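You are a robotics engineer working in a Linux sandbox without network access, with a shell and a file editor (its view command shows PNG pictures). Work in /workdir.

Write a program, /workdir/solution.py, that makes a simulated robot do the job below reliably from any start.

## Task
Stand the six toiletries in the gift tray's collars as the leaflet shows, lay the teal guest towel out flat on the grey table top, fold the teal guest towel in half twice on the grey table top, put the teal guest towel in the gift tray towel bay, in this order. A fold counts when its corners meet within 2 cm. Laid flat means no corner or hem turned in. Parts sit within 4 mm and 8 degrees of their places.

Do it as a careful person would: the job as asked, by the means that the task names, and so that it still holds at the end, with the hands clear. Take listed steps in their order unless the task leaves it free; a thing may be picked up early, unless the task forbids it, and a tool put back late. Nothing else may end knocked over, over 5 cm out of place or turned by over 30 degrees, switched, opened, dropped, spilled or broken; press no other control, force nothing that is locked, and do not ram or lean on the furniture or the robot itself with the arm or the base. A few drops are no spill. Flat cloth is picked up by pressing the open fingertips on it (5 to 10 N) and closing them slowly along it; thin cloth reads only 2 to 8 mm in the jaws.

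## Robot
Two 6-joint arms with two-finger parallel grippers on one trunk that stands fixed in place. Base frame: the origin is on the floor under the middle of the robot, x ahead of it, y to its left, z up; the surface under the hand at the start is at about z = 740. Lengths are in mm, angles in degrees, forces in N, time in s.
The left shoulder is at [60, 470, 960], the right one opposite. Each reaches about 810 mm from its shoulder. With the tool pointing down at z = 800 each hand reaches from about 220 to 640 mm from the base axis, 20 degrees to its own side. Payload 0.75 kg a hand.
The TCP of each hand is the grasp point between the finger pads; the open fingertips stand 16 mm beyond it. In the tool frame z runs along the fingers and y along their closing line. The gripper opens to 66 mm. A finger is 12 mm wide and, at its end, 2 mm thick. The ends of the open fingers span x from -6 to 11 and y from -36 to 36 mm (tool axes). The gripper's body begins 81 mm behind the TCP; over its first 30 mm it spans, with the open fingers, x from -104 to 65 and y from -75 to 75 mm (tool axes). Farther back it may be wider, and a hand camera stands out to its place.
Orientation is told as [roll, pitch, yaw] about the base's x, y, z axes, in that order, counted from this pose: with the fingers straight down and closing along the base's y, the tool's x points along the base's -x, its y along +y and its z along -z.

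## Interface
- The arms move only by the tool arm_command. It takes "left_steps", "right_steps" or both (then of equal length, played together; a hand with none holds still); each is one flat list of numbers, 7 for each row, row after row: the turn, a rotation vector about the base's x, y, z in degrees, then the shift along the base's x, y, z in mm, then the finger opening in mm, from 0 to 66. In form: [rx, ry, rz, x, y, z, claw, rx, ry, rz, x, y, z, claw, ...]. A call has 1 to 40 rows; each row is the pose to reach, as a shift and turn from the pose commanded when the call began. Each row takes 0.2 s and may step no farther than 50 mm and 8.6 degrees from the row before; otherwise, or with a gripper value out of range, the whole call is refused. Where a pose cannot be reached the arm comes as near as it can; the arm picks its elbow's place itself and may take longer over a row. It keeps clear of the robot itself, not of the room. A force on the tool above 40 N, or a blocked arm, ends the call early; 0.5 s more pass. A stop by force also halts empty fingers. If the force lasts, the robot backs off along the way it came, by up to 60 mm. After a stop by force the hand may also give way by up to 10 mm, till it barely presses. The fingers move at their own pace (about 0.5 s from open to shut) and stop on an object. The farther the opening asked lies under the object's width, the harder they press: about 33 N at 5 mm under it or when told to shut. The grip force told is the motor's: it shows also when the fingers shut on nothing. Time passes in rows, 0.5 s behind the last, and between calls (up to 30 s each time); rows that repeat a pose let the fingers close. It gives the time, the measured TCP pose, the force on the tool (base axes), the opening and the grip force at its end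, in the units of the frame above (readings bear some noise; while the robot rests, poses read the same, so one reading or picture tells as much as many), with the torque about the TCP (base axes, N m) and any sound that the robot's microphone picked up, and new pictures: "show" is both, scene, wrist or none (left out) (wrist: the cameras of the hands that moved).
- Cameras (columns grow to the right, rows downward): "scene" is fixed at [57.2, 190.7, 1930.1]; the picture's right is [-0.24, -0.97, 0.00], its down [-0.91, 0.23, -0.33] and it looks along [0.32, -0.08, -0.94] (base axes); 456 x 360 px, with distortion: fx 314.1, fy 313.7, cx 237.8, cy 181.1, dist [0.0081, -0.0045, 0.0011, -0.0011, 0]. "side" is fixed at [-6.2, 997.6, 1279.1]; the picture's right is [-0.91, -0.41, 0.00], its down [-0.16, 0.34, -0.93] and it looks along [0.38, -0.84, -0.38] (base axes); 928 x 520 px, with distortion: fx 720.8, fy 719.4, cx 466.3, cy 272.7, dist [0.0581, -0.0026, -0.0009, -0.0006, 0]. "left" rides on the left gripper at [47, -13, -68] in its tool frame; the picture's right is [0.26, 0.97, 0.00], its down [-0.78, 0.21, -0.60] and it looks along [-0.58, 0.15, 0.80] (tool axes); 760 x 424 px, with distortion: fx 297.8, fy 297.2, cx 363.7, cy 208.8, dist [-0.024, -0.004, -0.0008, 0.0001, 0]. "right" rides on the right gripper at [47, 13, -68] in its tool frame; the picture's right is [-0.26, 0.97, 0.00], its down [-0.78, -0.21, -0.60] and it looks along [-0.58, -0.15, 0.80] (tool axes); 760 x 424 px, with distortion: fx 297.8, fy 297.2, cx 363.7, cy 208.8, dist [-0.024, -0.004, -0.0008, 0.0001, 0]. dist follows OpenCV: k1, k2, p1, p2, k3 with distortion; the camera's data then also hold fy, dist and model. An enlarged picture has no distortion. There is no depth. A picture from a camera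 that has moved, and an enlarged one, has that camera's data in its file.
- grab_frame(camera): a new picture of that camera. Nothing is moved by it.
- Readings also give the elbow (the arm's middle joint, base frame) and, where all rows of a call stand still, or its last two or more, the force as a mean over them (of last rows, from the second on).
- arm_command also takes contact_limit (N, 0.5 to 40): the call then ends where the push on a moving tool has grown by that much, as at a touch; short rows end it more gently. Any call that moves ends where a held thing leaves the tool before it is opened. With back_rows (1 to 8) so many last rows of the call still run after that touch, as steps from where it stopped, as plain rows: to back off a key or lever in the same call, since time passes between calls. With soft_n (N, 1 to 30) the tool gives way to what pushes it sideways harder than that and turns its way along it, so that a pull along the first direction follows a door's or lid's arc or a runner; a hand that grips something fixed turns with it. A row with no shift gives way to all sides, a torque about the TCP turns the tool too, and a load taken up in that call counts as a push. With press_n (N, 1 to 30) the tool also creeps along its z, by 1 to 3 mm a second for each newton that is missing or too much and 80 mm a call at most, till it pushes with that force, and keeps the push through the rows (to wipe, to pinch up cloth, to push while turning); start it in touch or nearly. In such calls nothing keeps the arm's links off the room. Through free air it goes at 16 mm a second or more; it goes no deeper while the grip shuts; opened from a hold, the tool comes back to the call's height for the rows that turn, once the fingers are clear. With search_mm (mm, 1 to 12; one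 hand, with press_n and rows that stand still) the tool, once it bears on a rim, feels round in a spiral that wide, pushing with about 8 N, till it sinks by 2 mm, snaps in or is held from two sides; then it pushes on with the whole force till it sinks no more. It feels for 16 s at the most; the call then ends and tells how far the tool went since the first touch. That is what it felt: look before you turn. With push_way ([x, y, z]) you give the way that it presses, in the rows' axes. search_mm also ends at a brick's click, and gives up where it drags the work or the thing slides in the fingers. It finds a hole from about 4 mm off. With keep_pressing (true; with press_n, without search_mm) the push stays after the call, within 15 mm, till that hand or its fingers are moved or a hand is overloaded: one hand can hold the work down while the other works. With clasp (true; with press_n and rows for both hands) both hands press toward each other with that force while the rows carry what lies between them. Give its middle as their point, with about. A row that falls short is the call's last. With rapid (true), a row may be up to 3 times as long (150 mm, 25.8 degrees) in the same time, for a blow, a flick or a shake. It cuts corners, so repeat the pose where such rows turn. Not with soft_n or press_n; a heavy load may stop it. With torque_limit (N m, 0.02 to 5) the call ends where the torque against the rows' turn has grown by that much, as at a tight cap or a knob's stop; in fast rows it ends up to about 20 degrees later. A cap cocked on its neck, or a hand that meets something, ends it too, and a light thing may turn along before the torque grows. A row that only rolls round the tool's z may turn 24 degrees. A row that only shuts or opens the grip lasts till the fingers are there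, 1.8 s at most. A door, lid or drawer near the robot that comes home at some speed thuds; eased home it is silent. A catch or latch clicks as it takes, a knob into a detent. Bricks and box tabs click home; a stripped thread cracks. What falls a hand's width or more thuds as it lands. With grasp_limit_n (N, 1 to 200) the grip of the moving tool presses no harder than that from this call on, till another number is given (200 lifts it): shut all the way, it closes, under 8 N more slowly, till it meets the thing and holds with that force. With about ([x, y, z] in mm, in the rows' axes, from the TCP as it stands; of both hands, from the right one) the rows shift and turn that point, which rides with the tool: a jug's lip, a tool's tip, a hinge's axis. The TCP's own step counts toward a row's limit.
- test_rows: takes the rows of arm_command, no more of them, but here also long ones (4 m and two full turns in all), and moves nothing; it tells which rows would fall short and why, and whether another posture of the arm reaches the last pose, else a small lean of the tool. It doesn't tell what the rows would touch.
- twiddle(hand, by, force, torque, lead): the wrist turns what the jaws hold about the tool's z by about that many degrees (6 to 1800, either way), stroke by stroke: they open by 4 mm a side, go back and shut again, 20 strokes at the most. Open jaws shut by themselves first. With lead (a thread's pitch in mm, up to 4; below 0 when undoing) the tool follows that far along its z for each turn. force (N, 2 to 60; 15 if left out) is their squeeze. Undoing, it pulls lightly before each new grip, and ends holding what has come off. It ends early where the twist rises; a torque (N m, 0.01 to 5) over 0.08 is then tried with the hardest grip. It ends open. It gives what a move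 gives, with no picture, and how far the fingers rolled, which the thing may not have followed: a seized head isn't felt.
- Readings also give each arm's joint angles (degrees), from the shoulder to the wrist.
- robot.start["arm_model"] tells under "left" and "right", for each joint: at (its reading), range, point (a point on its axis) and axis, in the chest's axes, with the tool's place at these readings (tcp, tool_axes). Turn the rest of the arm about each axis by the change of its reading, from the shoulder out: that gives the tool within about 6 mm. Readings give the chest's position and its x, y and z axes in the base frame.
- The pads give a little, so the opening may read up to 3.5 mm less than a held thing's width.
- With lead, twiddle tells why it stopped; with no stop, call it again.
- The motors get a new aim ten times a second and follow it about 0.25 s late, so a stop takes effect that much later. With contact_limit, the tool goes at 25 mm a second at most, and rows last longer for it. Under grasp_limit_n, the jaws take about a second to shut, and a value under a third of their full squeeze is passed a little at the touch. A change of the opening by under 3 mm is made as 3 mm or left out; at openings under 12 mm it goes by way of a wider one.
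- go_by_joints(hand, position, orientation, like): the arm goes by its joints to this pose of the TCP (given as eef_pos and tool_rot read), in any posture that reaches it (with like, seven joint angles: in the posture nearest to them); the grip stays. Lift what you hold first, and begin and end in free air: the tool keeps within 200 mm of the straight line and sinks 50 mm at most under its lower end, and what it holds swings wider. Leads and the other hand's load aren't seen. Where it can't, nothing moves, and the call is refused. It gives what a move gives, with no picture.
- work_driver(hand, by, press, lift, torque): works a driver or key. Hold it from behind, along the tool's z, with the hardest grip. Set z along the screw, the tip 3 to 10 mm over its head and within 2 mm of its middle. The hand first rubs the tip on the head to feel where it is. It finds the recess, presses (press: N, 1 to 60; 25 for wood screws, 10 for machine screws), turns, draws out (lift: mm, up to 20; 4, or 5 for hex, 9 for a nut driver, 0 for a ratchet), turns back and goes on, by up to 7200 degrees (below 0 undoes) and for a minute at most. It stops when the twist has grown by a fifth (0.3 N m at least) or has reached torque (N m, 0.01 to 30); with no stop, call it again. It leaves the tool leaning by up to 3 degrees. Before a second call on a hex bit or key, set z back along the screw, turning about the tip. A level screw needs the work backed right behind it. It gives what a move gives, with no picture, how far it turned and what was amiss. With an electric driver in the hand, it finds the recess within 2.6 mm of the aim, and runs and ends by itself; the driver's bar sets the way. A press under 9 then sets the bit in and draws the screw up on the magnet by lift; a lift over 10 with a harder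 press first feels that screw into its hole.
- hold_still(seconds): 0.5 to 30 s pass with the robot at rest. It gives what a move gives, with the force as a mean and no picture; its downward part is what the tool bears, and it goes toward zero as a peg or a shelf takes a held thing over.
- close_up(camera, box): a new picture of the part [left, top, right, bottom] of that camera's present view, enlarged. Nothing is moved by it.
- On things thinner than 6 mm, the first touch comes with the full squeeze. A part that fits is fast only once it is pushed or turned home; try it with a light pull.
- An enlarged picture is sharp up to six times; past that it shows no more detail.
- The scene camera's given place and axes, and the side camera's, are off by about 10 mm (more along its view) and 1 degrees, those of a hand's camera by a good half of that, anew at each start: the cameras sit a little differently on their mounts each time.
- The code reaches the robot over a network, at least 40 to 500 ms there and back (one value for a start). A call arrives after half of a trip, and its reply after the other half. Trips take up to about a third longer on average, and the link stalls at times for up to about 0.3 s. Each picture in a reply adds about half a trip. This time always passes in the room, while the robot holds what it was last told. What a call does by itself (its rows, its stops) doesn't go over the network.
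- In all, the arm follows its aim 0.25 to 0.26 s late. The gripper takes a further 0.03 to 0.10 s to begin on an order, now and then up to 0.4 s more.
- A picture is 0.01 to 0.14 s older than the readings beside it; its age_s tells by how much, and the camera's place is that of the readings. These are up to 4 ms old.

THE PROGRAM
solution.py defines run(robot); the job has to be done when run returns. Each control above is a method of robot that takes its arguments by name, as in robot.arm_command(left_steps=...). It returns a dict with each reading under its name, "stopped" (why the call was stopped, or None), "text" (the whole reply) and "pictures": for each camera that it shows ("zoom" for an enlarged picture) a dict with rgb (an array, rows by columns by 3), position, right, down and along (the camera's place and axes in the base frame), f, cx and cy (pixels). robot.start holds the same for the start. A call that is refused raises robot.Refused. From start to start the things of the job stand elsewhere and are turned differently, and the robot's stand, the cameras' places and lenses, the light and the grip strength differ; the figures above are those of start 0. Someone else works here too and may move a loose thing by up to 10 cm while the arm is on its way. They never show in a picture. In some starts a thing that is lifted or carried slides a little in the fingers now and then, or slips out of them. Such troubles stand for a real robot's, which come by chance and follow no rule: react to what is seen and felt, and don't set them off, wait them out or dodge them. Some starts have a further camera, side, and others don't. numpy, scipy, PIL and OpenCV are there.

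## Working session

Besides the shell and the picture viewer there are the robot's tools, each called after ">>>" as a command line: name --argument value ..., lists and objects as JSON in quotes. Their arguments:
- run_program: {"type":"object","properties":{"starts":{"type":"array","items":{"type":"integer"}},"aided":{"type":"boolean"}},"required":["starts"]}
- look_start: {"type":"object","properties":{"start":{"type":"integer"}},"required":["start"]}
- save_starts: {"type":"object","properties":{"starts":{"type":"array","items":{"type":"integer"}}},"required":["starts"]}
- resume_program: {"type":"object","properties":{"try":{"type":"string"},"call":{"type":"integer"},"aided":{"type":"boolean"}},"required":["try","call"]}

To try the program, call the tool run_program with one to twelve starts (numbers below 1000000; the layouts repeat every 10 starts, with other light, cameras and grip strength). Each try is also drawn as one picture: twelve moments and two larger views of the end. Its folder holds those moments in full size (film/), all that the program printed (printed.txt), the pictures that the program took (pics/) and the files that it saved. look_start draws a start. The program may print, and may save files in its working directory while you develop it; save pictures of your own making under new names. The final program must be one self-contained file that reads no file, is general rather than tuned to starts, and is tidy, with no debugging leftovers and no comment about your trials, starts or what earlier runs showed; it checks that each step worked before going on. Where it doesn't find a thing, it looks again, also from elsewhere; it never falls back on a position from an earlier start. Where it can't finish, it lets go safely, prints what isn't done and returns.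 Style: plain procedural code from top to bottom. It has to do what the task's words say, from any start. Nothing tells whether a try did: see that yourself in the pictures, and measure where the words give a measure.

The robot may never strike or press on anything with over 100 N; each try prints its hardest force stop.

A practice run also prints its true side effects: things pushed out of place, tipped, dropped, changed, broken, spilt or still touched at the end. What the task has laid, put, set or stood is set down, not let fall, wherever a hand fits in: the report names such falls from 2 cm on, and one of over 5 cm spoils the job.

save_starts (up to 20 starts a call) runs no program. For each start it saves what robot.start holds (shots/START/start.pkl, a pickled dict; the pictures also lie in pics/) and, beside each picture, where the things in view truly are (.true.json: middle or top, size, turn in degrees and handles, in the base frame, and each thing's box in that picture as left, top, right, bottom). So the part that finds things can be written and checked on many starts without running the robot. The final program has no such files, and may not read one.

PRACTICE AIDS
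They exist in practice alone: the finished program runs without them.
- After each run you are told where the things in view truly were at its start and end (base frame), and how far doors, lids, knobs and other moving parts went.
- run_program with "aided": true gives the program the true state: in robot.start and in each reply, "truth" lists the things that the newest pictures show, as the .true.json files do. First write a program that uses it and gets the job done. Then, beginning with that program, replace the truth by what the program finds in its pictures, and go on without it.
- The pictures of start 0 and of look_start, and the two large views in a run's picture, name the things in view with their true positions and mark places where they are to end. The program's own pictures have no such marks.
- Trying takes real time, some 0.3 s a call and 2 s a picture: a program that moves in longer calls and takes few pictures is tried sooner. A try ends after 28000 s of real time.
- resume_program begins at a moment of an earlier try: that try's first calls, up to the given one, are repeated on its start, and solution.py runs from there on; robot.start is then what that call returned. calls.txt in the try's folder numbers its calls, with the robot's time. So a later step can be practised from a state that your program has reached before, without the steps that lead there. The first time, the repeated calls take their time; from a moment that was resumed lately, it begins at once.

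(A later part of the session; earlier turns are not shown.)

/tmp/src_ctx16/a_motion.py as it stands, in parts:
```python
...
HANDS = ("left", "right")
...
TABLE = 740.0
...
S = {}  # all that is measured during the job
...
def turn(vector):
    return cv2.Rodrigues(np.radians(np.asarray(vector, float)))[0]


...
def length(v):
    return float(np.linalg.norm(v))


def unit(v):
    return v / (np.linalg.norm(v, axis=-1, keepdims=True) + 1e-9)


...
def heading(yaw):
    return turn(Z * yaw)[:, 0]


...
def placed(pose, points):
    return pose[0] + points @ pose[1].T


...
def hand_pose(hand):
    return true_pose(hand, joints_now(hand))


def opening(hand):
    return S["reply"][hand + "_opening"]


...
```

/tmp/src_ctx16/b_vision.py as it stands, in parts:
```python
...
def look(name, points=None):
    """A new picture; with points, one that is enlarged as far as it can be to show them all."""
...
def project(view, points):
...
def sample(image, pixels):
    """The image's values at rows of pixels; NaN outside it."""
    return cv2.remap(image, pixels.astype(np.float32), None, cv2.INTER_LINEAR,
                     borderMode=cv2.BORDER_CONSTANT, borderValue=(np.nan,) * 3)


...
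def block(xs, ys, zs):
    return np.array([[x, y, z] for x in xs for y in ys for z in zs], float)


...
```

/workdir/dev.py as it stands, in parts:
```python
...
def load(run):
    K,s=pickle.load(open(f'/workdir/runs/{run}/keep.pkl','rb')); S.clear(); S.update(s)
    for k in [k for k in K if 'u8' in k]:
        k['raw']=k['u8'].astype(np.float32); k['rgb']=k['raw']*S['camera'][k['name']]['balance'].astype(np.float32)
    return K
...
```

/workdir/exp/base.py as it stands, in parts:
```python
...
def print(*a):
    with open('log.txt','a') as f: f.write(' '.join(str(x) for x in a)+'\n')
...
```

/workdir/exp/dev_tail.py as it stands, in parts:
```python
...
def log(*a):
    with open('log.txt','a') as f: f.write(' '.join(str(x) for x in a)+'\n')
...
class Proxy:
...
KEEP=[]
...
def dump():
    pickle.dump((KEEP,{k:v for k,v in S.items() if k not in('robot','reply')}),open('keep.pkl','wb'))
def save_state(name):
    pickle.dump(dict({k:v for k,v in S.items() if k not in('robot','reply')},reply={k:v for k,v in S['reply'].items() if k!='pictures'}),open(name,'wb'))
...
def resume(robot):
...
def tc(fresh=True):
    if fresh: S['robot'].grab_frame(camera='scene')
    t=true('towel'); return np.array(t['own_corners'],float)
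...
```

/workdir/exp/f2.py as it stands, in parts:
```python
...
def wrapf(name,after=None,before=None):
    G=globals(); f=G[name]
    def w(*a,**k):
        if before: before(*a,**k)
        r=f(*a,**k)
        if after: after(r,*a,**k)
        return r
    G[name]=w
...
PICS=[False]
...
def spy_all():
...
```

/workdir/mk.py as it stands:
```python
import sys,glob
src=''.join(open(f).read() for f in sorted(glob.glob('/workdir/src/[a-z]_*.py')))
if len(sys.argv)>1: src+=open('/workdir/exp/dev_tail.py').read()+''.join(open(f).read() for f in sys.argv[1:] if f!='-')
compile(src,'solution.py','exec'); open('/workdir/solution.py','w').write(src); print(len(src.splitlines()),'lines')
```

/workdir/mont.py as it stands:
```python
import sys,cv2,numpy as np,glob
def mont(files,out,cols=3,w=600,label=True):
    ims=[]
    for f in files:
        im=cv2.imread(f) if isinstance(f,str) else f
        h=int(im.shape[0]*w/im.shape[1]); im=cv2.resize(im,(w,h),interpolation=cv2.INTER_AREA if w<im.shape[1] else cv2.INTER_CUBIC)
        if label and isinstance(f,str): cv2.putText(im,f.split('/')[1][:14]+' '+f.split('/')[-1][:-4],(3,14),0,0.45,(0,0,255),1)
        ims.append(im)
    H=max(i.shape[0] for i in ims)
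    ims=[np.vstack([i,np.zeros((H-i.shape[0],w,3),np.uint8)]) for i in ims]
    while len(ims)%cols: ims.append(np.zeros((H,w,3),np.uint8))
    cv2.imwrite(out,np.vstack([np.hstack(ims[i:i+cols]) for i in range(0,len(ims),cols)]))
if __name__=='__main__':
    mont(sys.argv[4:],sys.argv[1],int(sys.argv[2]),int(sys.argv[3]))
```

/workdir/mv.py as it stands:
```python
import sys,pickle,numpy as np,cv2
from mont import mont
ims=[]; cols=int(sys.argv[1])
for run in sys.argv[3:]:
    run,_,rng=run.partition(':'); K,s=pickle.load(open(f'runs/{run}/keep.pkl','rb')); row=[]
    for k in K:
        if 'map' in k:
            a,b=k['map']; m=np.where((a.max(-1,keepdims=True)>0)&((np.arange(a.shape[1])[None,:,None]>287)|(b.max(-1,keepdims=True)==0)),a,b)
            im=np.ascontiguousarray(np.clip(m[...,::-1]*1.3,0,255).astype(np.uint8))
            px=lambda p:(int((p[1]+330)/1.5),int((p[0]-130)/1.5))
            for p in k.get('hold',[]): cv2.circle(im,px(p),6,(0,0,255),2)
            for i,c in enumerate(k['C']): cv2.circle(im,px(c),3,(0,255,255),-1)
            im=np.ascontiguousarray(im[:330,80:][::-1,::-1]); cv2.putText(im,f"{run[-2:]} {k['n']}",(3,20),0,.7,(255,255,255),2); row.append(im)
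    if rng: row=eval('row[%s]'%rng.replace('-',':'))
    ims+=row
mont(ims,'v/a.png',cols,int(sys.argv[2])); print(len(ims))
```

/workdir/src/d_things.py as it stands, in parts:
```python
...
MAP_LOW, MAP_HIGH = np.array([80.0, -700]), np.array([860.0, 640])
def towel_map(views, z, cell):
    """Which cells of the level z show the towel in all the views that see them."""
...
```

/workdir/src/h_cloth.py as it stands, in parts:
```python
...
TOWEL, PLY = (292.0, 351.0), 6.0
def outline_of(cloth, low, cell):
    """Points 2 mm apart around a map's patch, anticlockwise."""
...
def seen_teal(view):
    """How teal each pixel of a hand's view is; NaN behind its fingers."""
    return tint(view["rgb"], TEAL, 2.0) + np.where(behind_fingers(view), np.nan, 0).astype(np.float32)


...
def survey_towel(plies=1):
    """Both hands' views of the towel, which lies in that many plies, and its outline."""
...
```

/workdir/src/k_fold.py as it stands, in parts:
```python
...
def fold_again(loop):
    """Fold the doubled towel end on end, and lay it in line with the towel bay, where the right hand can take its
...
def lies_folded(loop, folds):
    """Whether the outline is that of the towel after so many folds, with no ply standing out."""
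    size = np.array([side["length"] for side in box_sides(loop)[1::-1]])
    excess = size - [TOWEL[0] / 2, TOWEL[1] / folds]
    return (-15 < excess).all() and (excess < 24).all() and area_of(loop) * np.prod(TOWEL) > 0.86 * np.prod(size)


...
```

```bash
cd /workdir; cat > exp/u3.py <<'E'

TRIALS=[dict(dip=0),dict(dip=4),dict(dip=-4),dict(dip=2),dict(dip=8)]
class Done(Exception): pass
def run(robot):
    n=int(open('/workdir/counter').read()); 
    try: open('/workdir/counter','w').write(str(n+1))
    except Exception: pass
    P=TRIALS[n%len(TRIALS)]
    robot=Proxy(robot); resume(robot); spy_all(); PICS[0]=False; robot.t0-=1700; log('RESP',n,P)
    S.update({'towel steps':2,'near edge':228.,'left edge':748.,'open side':X,'uneven':0})
    G=globals(); cd=come_down; C0=[]
    def state_(tag):
        C=tc()[S['order']][S['ABCD']]; C0.append(C); p,a=hand_pose('left'); y=a[:,1]*np.sign(a[1,1])
        log('RESX',tag,'moved ABCD y',(C-C0[0])[:,1].round(1),'x',(C-C0[0])[:,0].round(1),'hand',p,'roll(+left up)',round(np.degrees(np.arcsin(y[2])),2),'F',S['reply'].get('left_ft_force'),'T',S['reply'].get('left_ft_torque'),opening('left'))
    def come_down_(goals,gape,plies,push):
        goals={h:(p+P.get('aim',0)*Y,turn(X*P['dip'])@a) for h,(p,a) in goals.items()}
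        state_('above'); cd(goals,gape,plies,P.get('push',push)); state_('down')
    G['come_down']=come_down_
    wrapf('gather',lambda r,*a:state_('gathered'))
    def hv(r,*a):
        state_('lifted')
        if not P.get('full'): raise Done()
    wrapf('halves',hv)
    try:
        views=[look(h) for h in HANDS]; loop=outline_of(towel_map(views,TABLE+PLY,2.0),MAP_LOW,2.0); KEEP.append({})
        lies_folded(loop,1)
        fold_again(loop)
        loop=survey_towel(4)[1]; lies_folded(loop,2)
    except Done: pass
    except Exception: log(traceback.format_exc()); print('failed')
    finally: log('END',robot.n); dump(); save_state('state.pkl')
E
printf 0 > counter; python3 mk.py exp/f2.py exp/u3.py
```

```text
2795 lines
```

>>> resume_program --try "062_start11" --call 464 --aided true

```text
start 11: the program ran to its end; ended at 777 s after 19 calls; force stops 0; side effects: guest towel is still touched; picture: runs/077_start11/film.png
truly, at the start (base frame, mm): small shower gel bottle middle [383.0, 390.0, 783.0], turned 75.0 degrees; small bath foam bottle middle [301.0, 250.0, 783.0], turned -65.0 degrees; rose soap carton middle [551.0, 297.0, 775.0], turned 161.0 degrees; body butter jar middle [328.0, 551.0, 760.0], turned -42.0 degrees; lip balm stick middle [395.0, 243.0, 773.0], turned -49.0 degrees; bath oil vial middle [421.0, 338.0, 772.0], turned -77.0 degrees; teal guest towel middle [494.0, 59.0, 763.0], its own corners [[453.0, 135.0, 743.0], [442.0, 30.0, 743.0], [499.0, -85.0, 743.0], [501.0, 133.0, 751.0]], 22% lying open; grey table top top [578.0, 50.0, 740.0], turned 90.0 degrees; gift tray towel bay top [378.0, -260.0, 746.0], turned 90.0 degrees; gift tray middle [413.0, -260.0, 755.0], turned -90.0 degrees; gift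 set leaflet middle [715.0, -3.0, 873.0], turned -100.0 degrees
truly, at the end (base frame, mm): small shower gel bottle middle [515.0, -148.0, 789.0], turned 121.0 degrees; small bath foam bottle middle [515.0, -188.0, 789.0], turned 10.0 degrees; rose soap carton middle [516.0, -242.0, 781.0], turned 90.0 degrees; body butter jar middle [515.0, -301.0, 766.0], turned -133.0 degrees; lip balm stick middle [516.0, -344.0, 779.0], turned -47.0 degrees; bath oil vial middle [515.0, -375.0, 778.0], turned -62.0 degrees; teal guest towel middle [477.0, 137.0, 762.0], its own corners [[552.0, 271.0, 749.0], [552.0, 268.0, 743.0], [551.0, 2.0, 743.0], [550.0, 10.0, 750.0]], 39% lying open; grey table top top [578.0, 50.0, 740.0], turned 90.0 degrees; gift tray towel bay top [378.0, -260.0, 746.0], turned 90.0 degrees; gift set leaflet middle [715.0, -3.0, 873.0], turned -100.0 degrees; gift tray middle [413.0, -260.0, 755.0], turned -90.0 degrees
```

```bash
cd /workdir; cat counter; echo; grep -hE "^RES[XPH]|Trace|Error" runs/077_*/log.txt | cut -c1-250
```

```text
1
RESP 0 {'dip': 0}
RESX above moved ABCD y [0. 0. 0. 0.] x [0. 0. 0. 0.] hand [476.3 138.2 780.9] roll(+left up) -0.23 F [-11.1, 9.6, 1.0] T [-0.09, 0.01, -0.08] 60.0
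RESX down moved ABCD y [ 0.  0. -1. -1.] x [0. 0. 0. 0.] hand [482.2 137.5 743.3] roll(+left up) -0.41 F [-2.4, 0.7, 13.5] T [0.26, 0.26, 0.07] 59.8
RESX gathered moved ABCD y [ 22.  20. -31. -31.] x [6. 6. 6. 6.] hand [484.2 134.3 743.5] roll(+left up) -0.94 F [6.7, -5.2, 12.4] T [0.24, 0.25, -0.02] 7.9
RESH 2 left [139. 136.] -3.0 true (1, -10, [[74, -131, 10], [75, -139, 3], [76, 127, 3], [76, 130, 9]]) 54 7.8
RESX lifted moved ABCD y [ 50.  45. -47. -46.] x [8. 8. 6. 5.] hand [475.7 141.2 794.2] roll(+left up) 0.89 F [0.2, -0.4, -7.0] T [-0.07, -0.1, -0.07] 7.8
```

```bash
cd /workdir; sed -i 's/^TRIALS=.*/TRIALS=[dict(dip=0),dict(dip=4),dict(dip=2),dict(dip=8)]/' exp/u3.py; python3 mk.py exp/f2.py exp/u3.py
```

```text
2795 lines
```

>>> resume_program --try "062_start11" --call 464 --aided true

```text
start 11: the program ran to its end; ended at 776 s after 19 calls; force stops 0; side effects: guest towel is still touched; picture: runs/078_start11/film.png
truly, at the start (base frame, mm): small shower gel bottle middle [383.0, 390.0, 783.0], turned 75.0 degrees; small bath foam bottle middle [301.0, 250.0, 783.0], turned -65.0 degrees; rose soap carton middle [551.0, 297.0, 775.0], turned 161.0 degrees; body butter jar middle [328.0, 551.0, 760.0], turned -42.0 degrees; lip balm stick middle [395.0, 243.0, 773.0], turned -49.0 degrees; bath oil vial middle [421.0, 338.0, 772.0], turned -77.0 degrees; teal guest towel middle [494.0, 59.0, 763.0], its own corners [[453.0, 135.0, 743.0], [442.0, 30.0, 743.0], [499.0, -85.0, 743.0], [501.0, 133.0, 751.0]], 22% lying open; grey table top top [578.0, 50.0, 740.0], turned 90.0 degrees; gift tray towel bay top [378.0, -260.0, 746.0], turned 90.0 degrees; gift tray middle [413.0, -260.0, 755.0], turned -90.0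 degrees; gift set leaflet middle [715.0, -3.0, 873.0], turned -100.0 degrees
truly, at the end (base frame, mm): small shower gel bottle middle [515.0, -148.0, 789.0], turned 121.0 degrees; small bath foam bottle middle [515.0, -188.0, 789.0], turned 10.0 degrees; rose soap carton middle [516.0, -242.0, 781.0], turned 90.0 degrees; body butter jar middle [515.0, -301.0, 766.0], turned -133.0 degrees; lip balm stick middle [516.0, -344.0, 779.0], turned -47.0 degrees; bath oil vial middle [515.0, -375.0, 778.0], turned -62.0 degrees; teal guest towel middle [479.0, 134.0, 762.0], its own corners [[553.0, 269.0, 749.0], [552.0, 266.0, 743.0], [549.0, -4.0, 743.0], [547.0, 1.0, 750.0]], 39% lying open; grey table top top [578.0, 50.0, 740.0], turned 90.0 degrees; gift tray towel bay top [378.0, -260.0, 746.0], turned 90.0 degrees; gift set leaflet middle [715.0, -3.0, 873.0], turned -100.0 degrees; gift tray middle [413.0, -260.0, 755.0], turned -90.0 degrees
```

```bash
cd /workdir; grep -hE "^RES[XPH]|Trace|Error" runs/078_*/log.txt | cut -c1-250; tail -12 runs/078_start11/log.txt | grep "^#" | cut -c1-100
```

```text
RESP 1 {'dip': 4}
RESX above moved ABCD y [0. 0. 0. 0.] x [0. 0. 0. 0.] hand [475.4 137.1 780.6] roll(+left up) -0.02 F [-11.2, 9.0, 1.4] T [-0.07, -0.03, -0.13] 60.0
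RESX down moved ABCD y [-2. -2. -3. -3.] x [ 0. -1.  0.  0.] hand [483.9 134.5 744.9] roll(+left up) 3.61 F [-8.2, 7.3, 12.3] T [-0.07, 0.26, -0.17] 59.5
RESX gathered moved ABCD y [ 17.  17. -34. -34.] x [5. 5. 7. 7.] hand [484.6 129.9 744. ] roll(+left up) 3.1 F [-7.8, 5.6, 12.4] T [0.05, -0.03, 0.06] 9.0
RESH 2 left [140. 140.] 0.0 true (-1, -8, [[69, -136, 10], [71, -141, 3], [74, 130, 3], [75, 132, 9]]) 53 8.7
RESX lifted moved ABCD y [ 41.  39. -49. -48.] x [5. 6. 6. 6.] hand [477.9 136.7 793.5] roll(+left up) 4.92 F [-0.3, -1.0, -7.1] T [-0.06, -0.14, 0.11] 8.7
#479 t=773 real=1775 set_claws<gather<w<w l n=2 [484.6 129.9 744. ] F=[-7.8  5.6 12.4] o=9.0 g=26.9 
#480 grab_frame scene tc<state_<<lambda><w<take_crease
#481 t=776 real=1791 move<together<together_<fold l n=7 [477.9 136.7 793.5] F=[-0.3 -1.  -7.1] o=8.7
#482 grab_frame left look<look_<look_<halves<halves_
#483 grab_frame scene tc<state_<hv<w<<genexpr>
```

```bash
cd /workdir; cat > t70.py <<'E'
exec(open('dev.py').read())
def corner_gap(view, frame):
    grid = block(np.arange(-55, 15, 0.5), np.arange(-55, 15, 0.5), (0,))
    def from_top(image, z):
        return sample(image, project(view, placed(frame, grid + z * Z).reshape(140, 140, 3)))
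    cloth = cv2.morphologyEx((from_top(seen_teal(view), 12) > 0.03).astype(np.uint8), cv2.MORPH_OPEN, np.ones((3, 3)))
    colour = np.log(cv2.GaussianBlur(from_top(view["rgb"], 23), (0, 0), 1.0) + 15)
    slope = np.hypot(*np.gradient(colour, axis=(0, 1))).max(-1)
    smooth = cv2.morphologyEx((slope < 0.014).astype(np.uint8), cv2.MORPH_OPEN, np.ones((7, 7)))
    labels = cv2.connectedComponents(smooth, connectivity=4)[1]
    top = labels == np.bincount(labels[:40, :40].ravel(), minlength=2)[1:].argmax() + 1
    tips = [grid[mask.ravel() > 0][(grid[mask.ravel() > 0] @ heading(a)).argmax()] for mask, a in ((cloth, 20), (cloth, 70), (top, 45))]
    return tips, cloth, slope, top
ims=[]
for run in sys.argv[1:]:
    for k in load(run):
        if not str(k.get('tag')).startswith('corner'): continue
        sd=k['box'][3]; c=max((e['point'] for e in sd['ends']),key=lambda p:p@k['open']); side=sd['along']*np.sign(sd['along']@k['open'])
        frame=(c,np.c_[side,-sd['inward'],Z])
        tips,cloth,slope,top=corner_gap(k,frame); T=(k['C']-c)@frame[1]
        ray=unit(k['target']-k['pose'][0])
        print(run,k['tag'],'ray',round(np.degrees(np.arccos(-ray[2]))),np.round(tips)[:,:2].tolist(),'true',T[:,:2].round().tolist(),'gap',round(max(length(a-b) for a in tips for b in tips)),round(max(length((a-b)[:2]) for a in T for b in T)))
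        im=np.dstack([cloth*90,np.nan_to_num(slope*6000).clip(0,255),top*160]).astype(np.uint8); im=cv2.resize(im,None,fx=3,fy=3)
        for p in T: cv2.circle(im,(int((p[1]+55)*6),int((p[0]+55)*6)),4,(255,255,255),-1)
        for p in tips: cv2.circle(im,(int((p[1]+55)*6),int((p[0]+55)*6)),7,(0,255,255),2)
        ims.append(im)
mont(ims,'v/a.png',3,330)
E
python3 t70.py 076_start40 076_start41 076_start48; sed -n '/^def pose_to_see/,/^$/p;/^def arrive/,/^$/p;/^def block/,/^$/p' src/*.py
```

```text
076_start40 corner-18 ray 10 [[4.0, -20.0], [-5.0, -1.0], [-14.0, -10.0]] true [[7.0, -21.0], [-5.0, -2.0], [-3.0, 0.0], [-10.0, -7.0]] gap 21 23
076_start40 corner8 ray 32 [[6.0, -16.0], [-4.0, 0.0], [-14.0, -10.0]] true [[7.0, -21.0], [-5.0, -2.0], [-3.0, 0.0], [-10.0, -7.0]] gap 21 23
076_start40 corner30 ray 55 [[10.0, -8.0], [-0.0, 6.0], [-16.0, -10.0]] true [[7.0, -21.0], [-5.0, -2.0], [-3.0, 0.0], [-10.0, -7.0]] gap 27 23
076_start41 corner-18 ray 11 [[-2.0, -22.0], [-25.0, 0.0], [-5.0, -22.0]] true [[-13.0, -14.0], [-18.0, 1.0], [-9.0, -15.0], [4.0, -20.0]] gap 33 30
076_start41 corner8 ray 34 [[-4.0, -22.0], [-23.0, 3.0], [-4.0, -20.0]] true [[-13.0, -14.0], [-18.0, 1.0], [-9.0, -15.0], [4.0, -20.0]] gap 32 30
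076_start41 corner30 ray 55 [[-12.0, -2.0], [-22.0, 5.0], [-2.0, -19.0]] true [[-13.0, -14.0], [-18.0, 1.0], [-9.0, -15.0], [4.0, -20.0]] gap 31 30
076_start48 corner-18 ray 9 [[0.0, -22.0], [-21.0, 2.0], [-3.0, -26.0]] true [[-15.0, -12.0], [-23.0, 4.0], [-14.0, -12.0], [-4.0, -18.0]] gap 33 30
076_start48 corner8 ray 31 [[-4.0, -24.0], [-19.0, 3.0], [-2.0, -25.0]] true [[-15.0, -12.0], [-23.0, 4.0], [-14.0, -12.0], [-4.0, -18.0]] gap 32 30
076_start48 corner30 ray 53 [[-6.0, -4.0], [-16.0, 6.0], [-2.0, -24.0]] true [[-15.0, -12.0], [-23.0, 4.0], [-14.0, -12.0], [-4.0, -18.0]] gap 33 30
def block(xs, ys, zs):
    return np.array([[x, y, z] for x in xs for y in ys for z in zs], float)

def arrive(hand, goal):
    """Take the hand to the goal if there is a clear way; tells whether there was."""
    try:
        travel(hand, goal, pace=42)
    except GiveUp:
        return False
    return True

def pose_to_see(hand, target, axes, distance):
    """The pose with these axes in which the hand's camera has the target just above the fingertips."""
    eye, lens_axes = S["camera"][hand]["given"]
    return target - axes @ (eye + distance * unit(lens_axes[:, 2] - 0.2 * lens_axes[:, 1])), axes
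```

View /workdir/v/a.png

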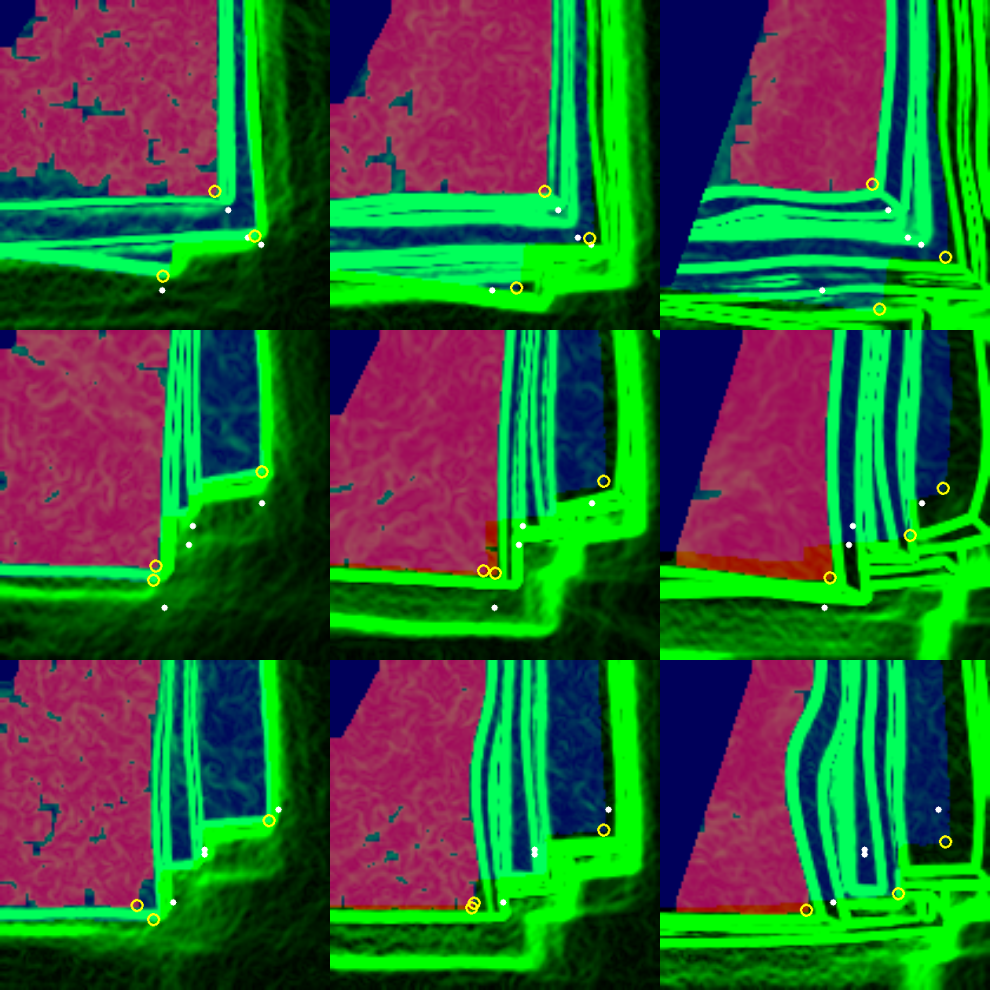

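```bash
cd /workdir; python3 mv.py 7 290 073_start14:0-14 073_start36:3-10 051_start1:4-8 051_start6:20-23; grep -E "hold|hang|GATHER" runs/073_start14/log.txt | sed -n 1,40p | cut -c1-130; diff <(sed -n '/^def take_anywhere/,/^$/p;/^def spread_diagonal/,/^$/p' runs/073_start14/solution.py) <(sed -n '/^def take_anywhere/,/^$/p;/^def spread_diagonal/,/^$/p' src/j_flat.py)
```

```text
28
   hold [('r', [383.0, -172.0], 46, 0)]
   GATHER pinch 7 True [('r', 3.8)]
#314 t=502 real=608 move<travel<hang l n=16 [311.8 449.3 947.4] F=[ 1.1 -0.6  4.2] o=66.0 g=0.0    
#316 grab_frame left look<look_<hang<hang_<spread_diagonal
   hang right 374.0 true 368 from corners [371. 278.  35. 188.] 3.6
   hold [('l', [344.0, 87.0], -113, 15)]
   GATHER pinch 7 True [('l', 3.8)]
#331 t=548 real=725 move<travel<hang l n=29 [309.6 455.  953.8] F=[ 0.8 -1.1  4. ] o=66.0 g=0.1    
#333 grab_frame left look<look_<hang<hang_<spread_diagonal
   hang right 386.0 true 368 from corners [372. 276.  33. 190.] 3.2
   hold [('l', [327.0, 58.0], -108, 0)]
   GATHER pinch 7 True [('l', 6.6)]
#347 t=585 real=875 move<travel<hang r n=19 [ 307.9 -335.8  960.6] F=[ 1.2 -0.1  4.1] o=66.0 g=0.0    
#350 grab_frame right look<look_<hang<hang_<spread_diagonal
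   hang left 473.0 true 474 from corners [509. 502. 474. 484.] 0.0
   hold [('l', [325.0, -2.0], -90, 0)]
   GATHER pinch 7 True [('l', 8.6)]
#366 t=624 real=1003 move<travel<hang r n=16 [ 311.8 -330.9  953.7] F=[-6.4 -3.  -2. ] o=66.0 g=0.1    
#368 grab_frame right look<look_<hang<hang_<spread_diagonal
   hang left 230.0 true 219 from corners [237. 205. 161. 230.] 7.6
#372 t=638 real=1064 move<travel<hang r n=1 [ 311.4 -331.1  949.9] F=[8.1 0.9 1.1] o=66.0 g=0.0    
#374 grab_frame right look<look_<hang<hang_<spread_diagonal
   hang left 230.0 true 218 from corners [230. 203. 163. 222.] 7.4
#378 t=654 real=1131 move<travel<hang r n=1 [ 312.8 -329.8  948.8] F=[-6.4 -3.8 -3.2] o=66.0 g=0.1    
#380 grab_frame right look<look_<hang<hang_<spread_diagonal
   hang left 233.0 true 222 from corners [234. 204. 166. 225.] 7.2
#384 t=668 real=1205 move<travel<hang r n=1 [ 309.6 -330.7  951.3] F=[8.  4.9 1.9] o=66.0 g=0.1    
#386 grab_frame right look<look_<hang<hang_<spread_diagonal
   hang left 230.0 true 220 from corners [234. 203. 165. 222.] 7.0
#390 t=684 real=1292 move<travel<hang r n=1 [ 313.4 -330.8  948.1] F=[-5.9 -4.9 -1.8] o=66.0 g=0.0    
#392 grab_frame right look<look_<hang<hang_<spread_diagonal
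   hang left 230.0 true 219 from corners [234. 204. 165. 219.] 6.8
#396 t=699 real=1378 move<travel<hang r n=1 [ 309.7 -330.   950.4] F=[7.3 4.3 1.1] o=66.0 g=0.1    
#398 grab_frame right look<look_<hang<hang_<spread_diagonal
   hang left 230.0 true 222 from corners [237. 205. 168. 224.] 6.6
   hold [('l', [342.0, 50.0], -104, 0)]
   hold [('l', [349.0, 45.0], -99, 0)]
   hold [('l', [398.0, 56.0], -46, 0)]
   GATHER pinch 7 True [('l', 8.4)]
#436 t=783 real=1621 move<travel<hang r n=16 [ 311.  -330.1  950.6] F=[-8.1 -4.4 -3.2] o=66.0 g=0.0    
```

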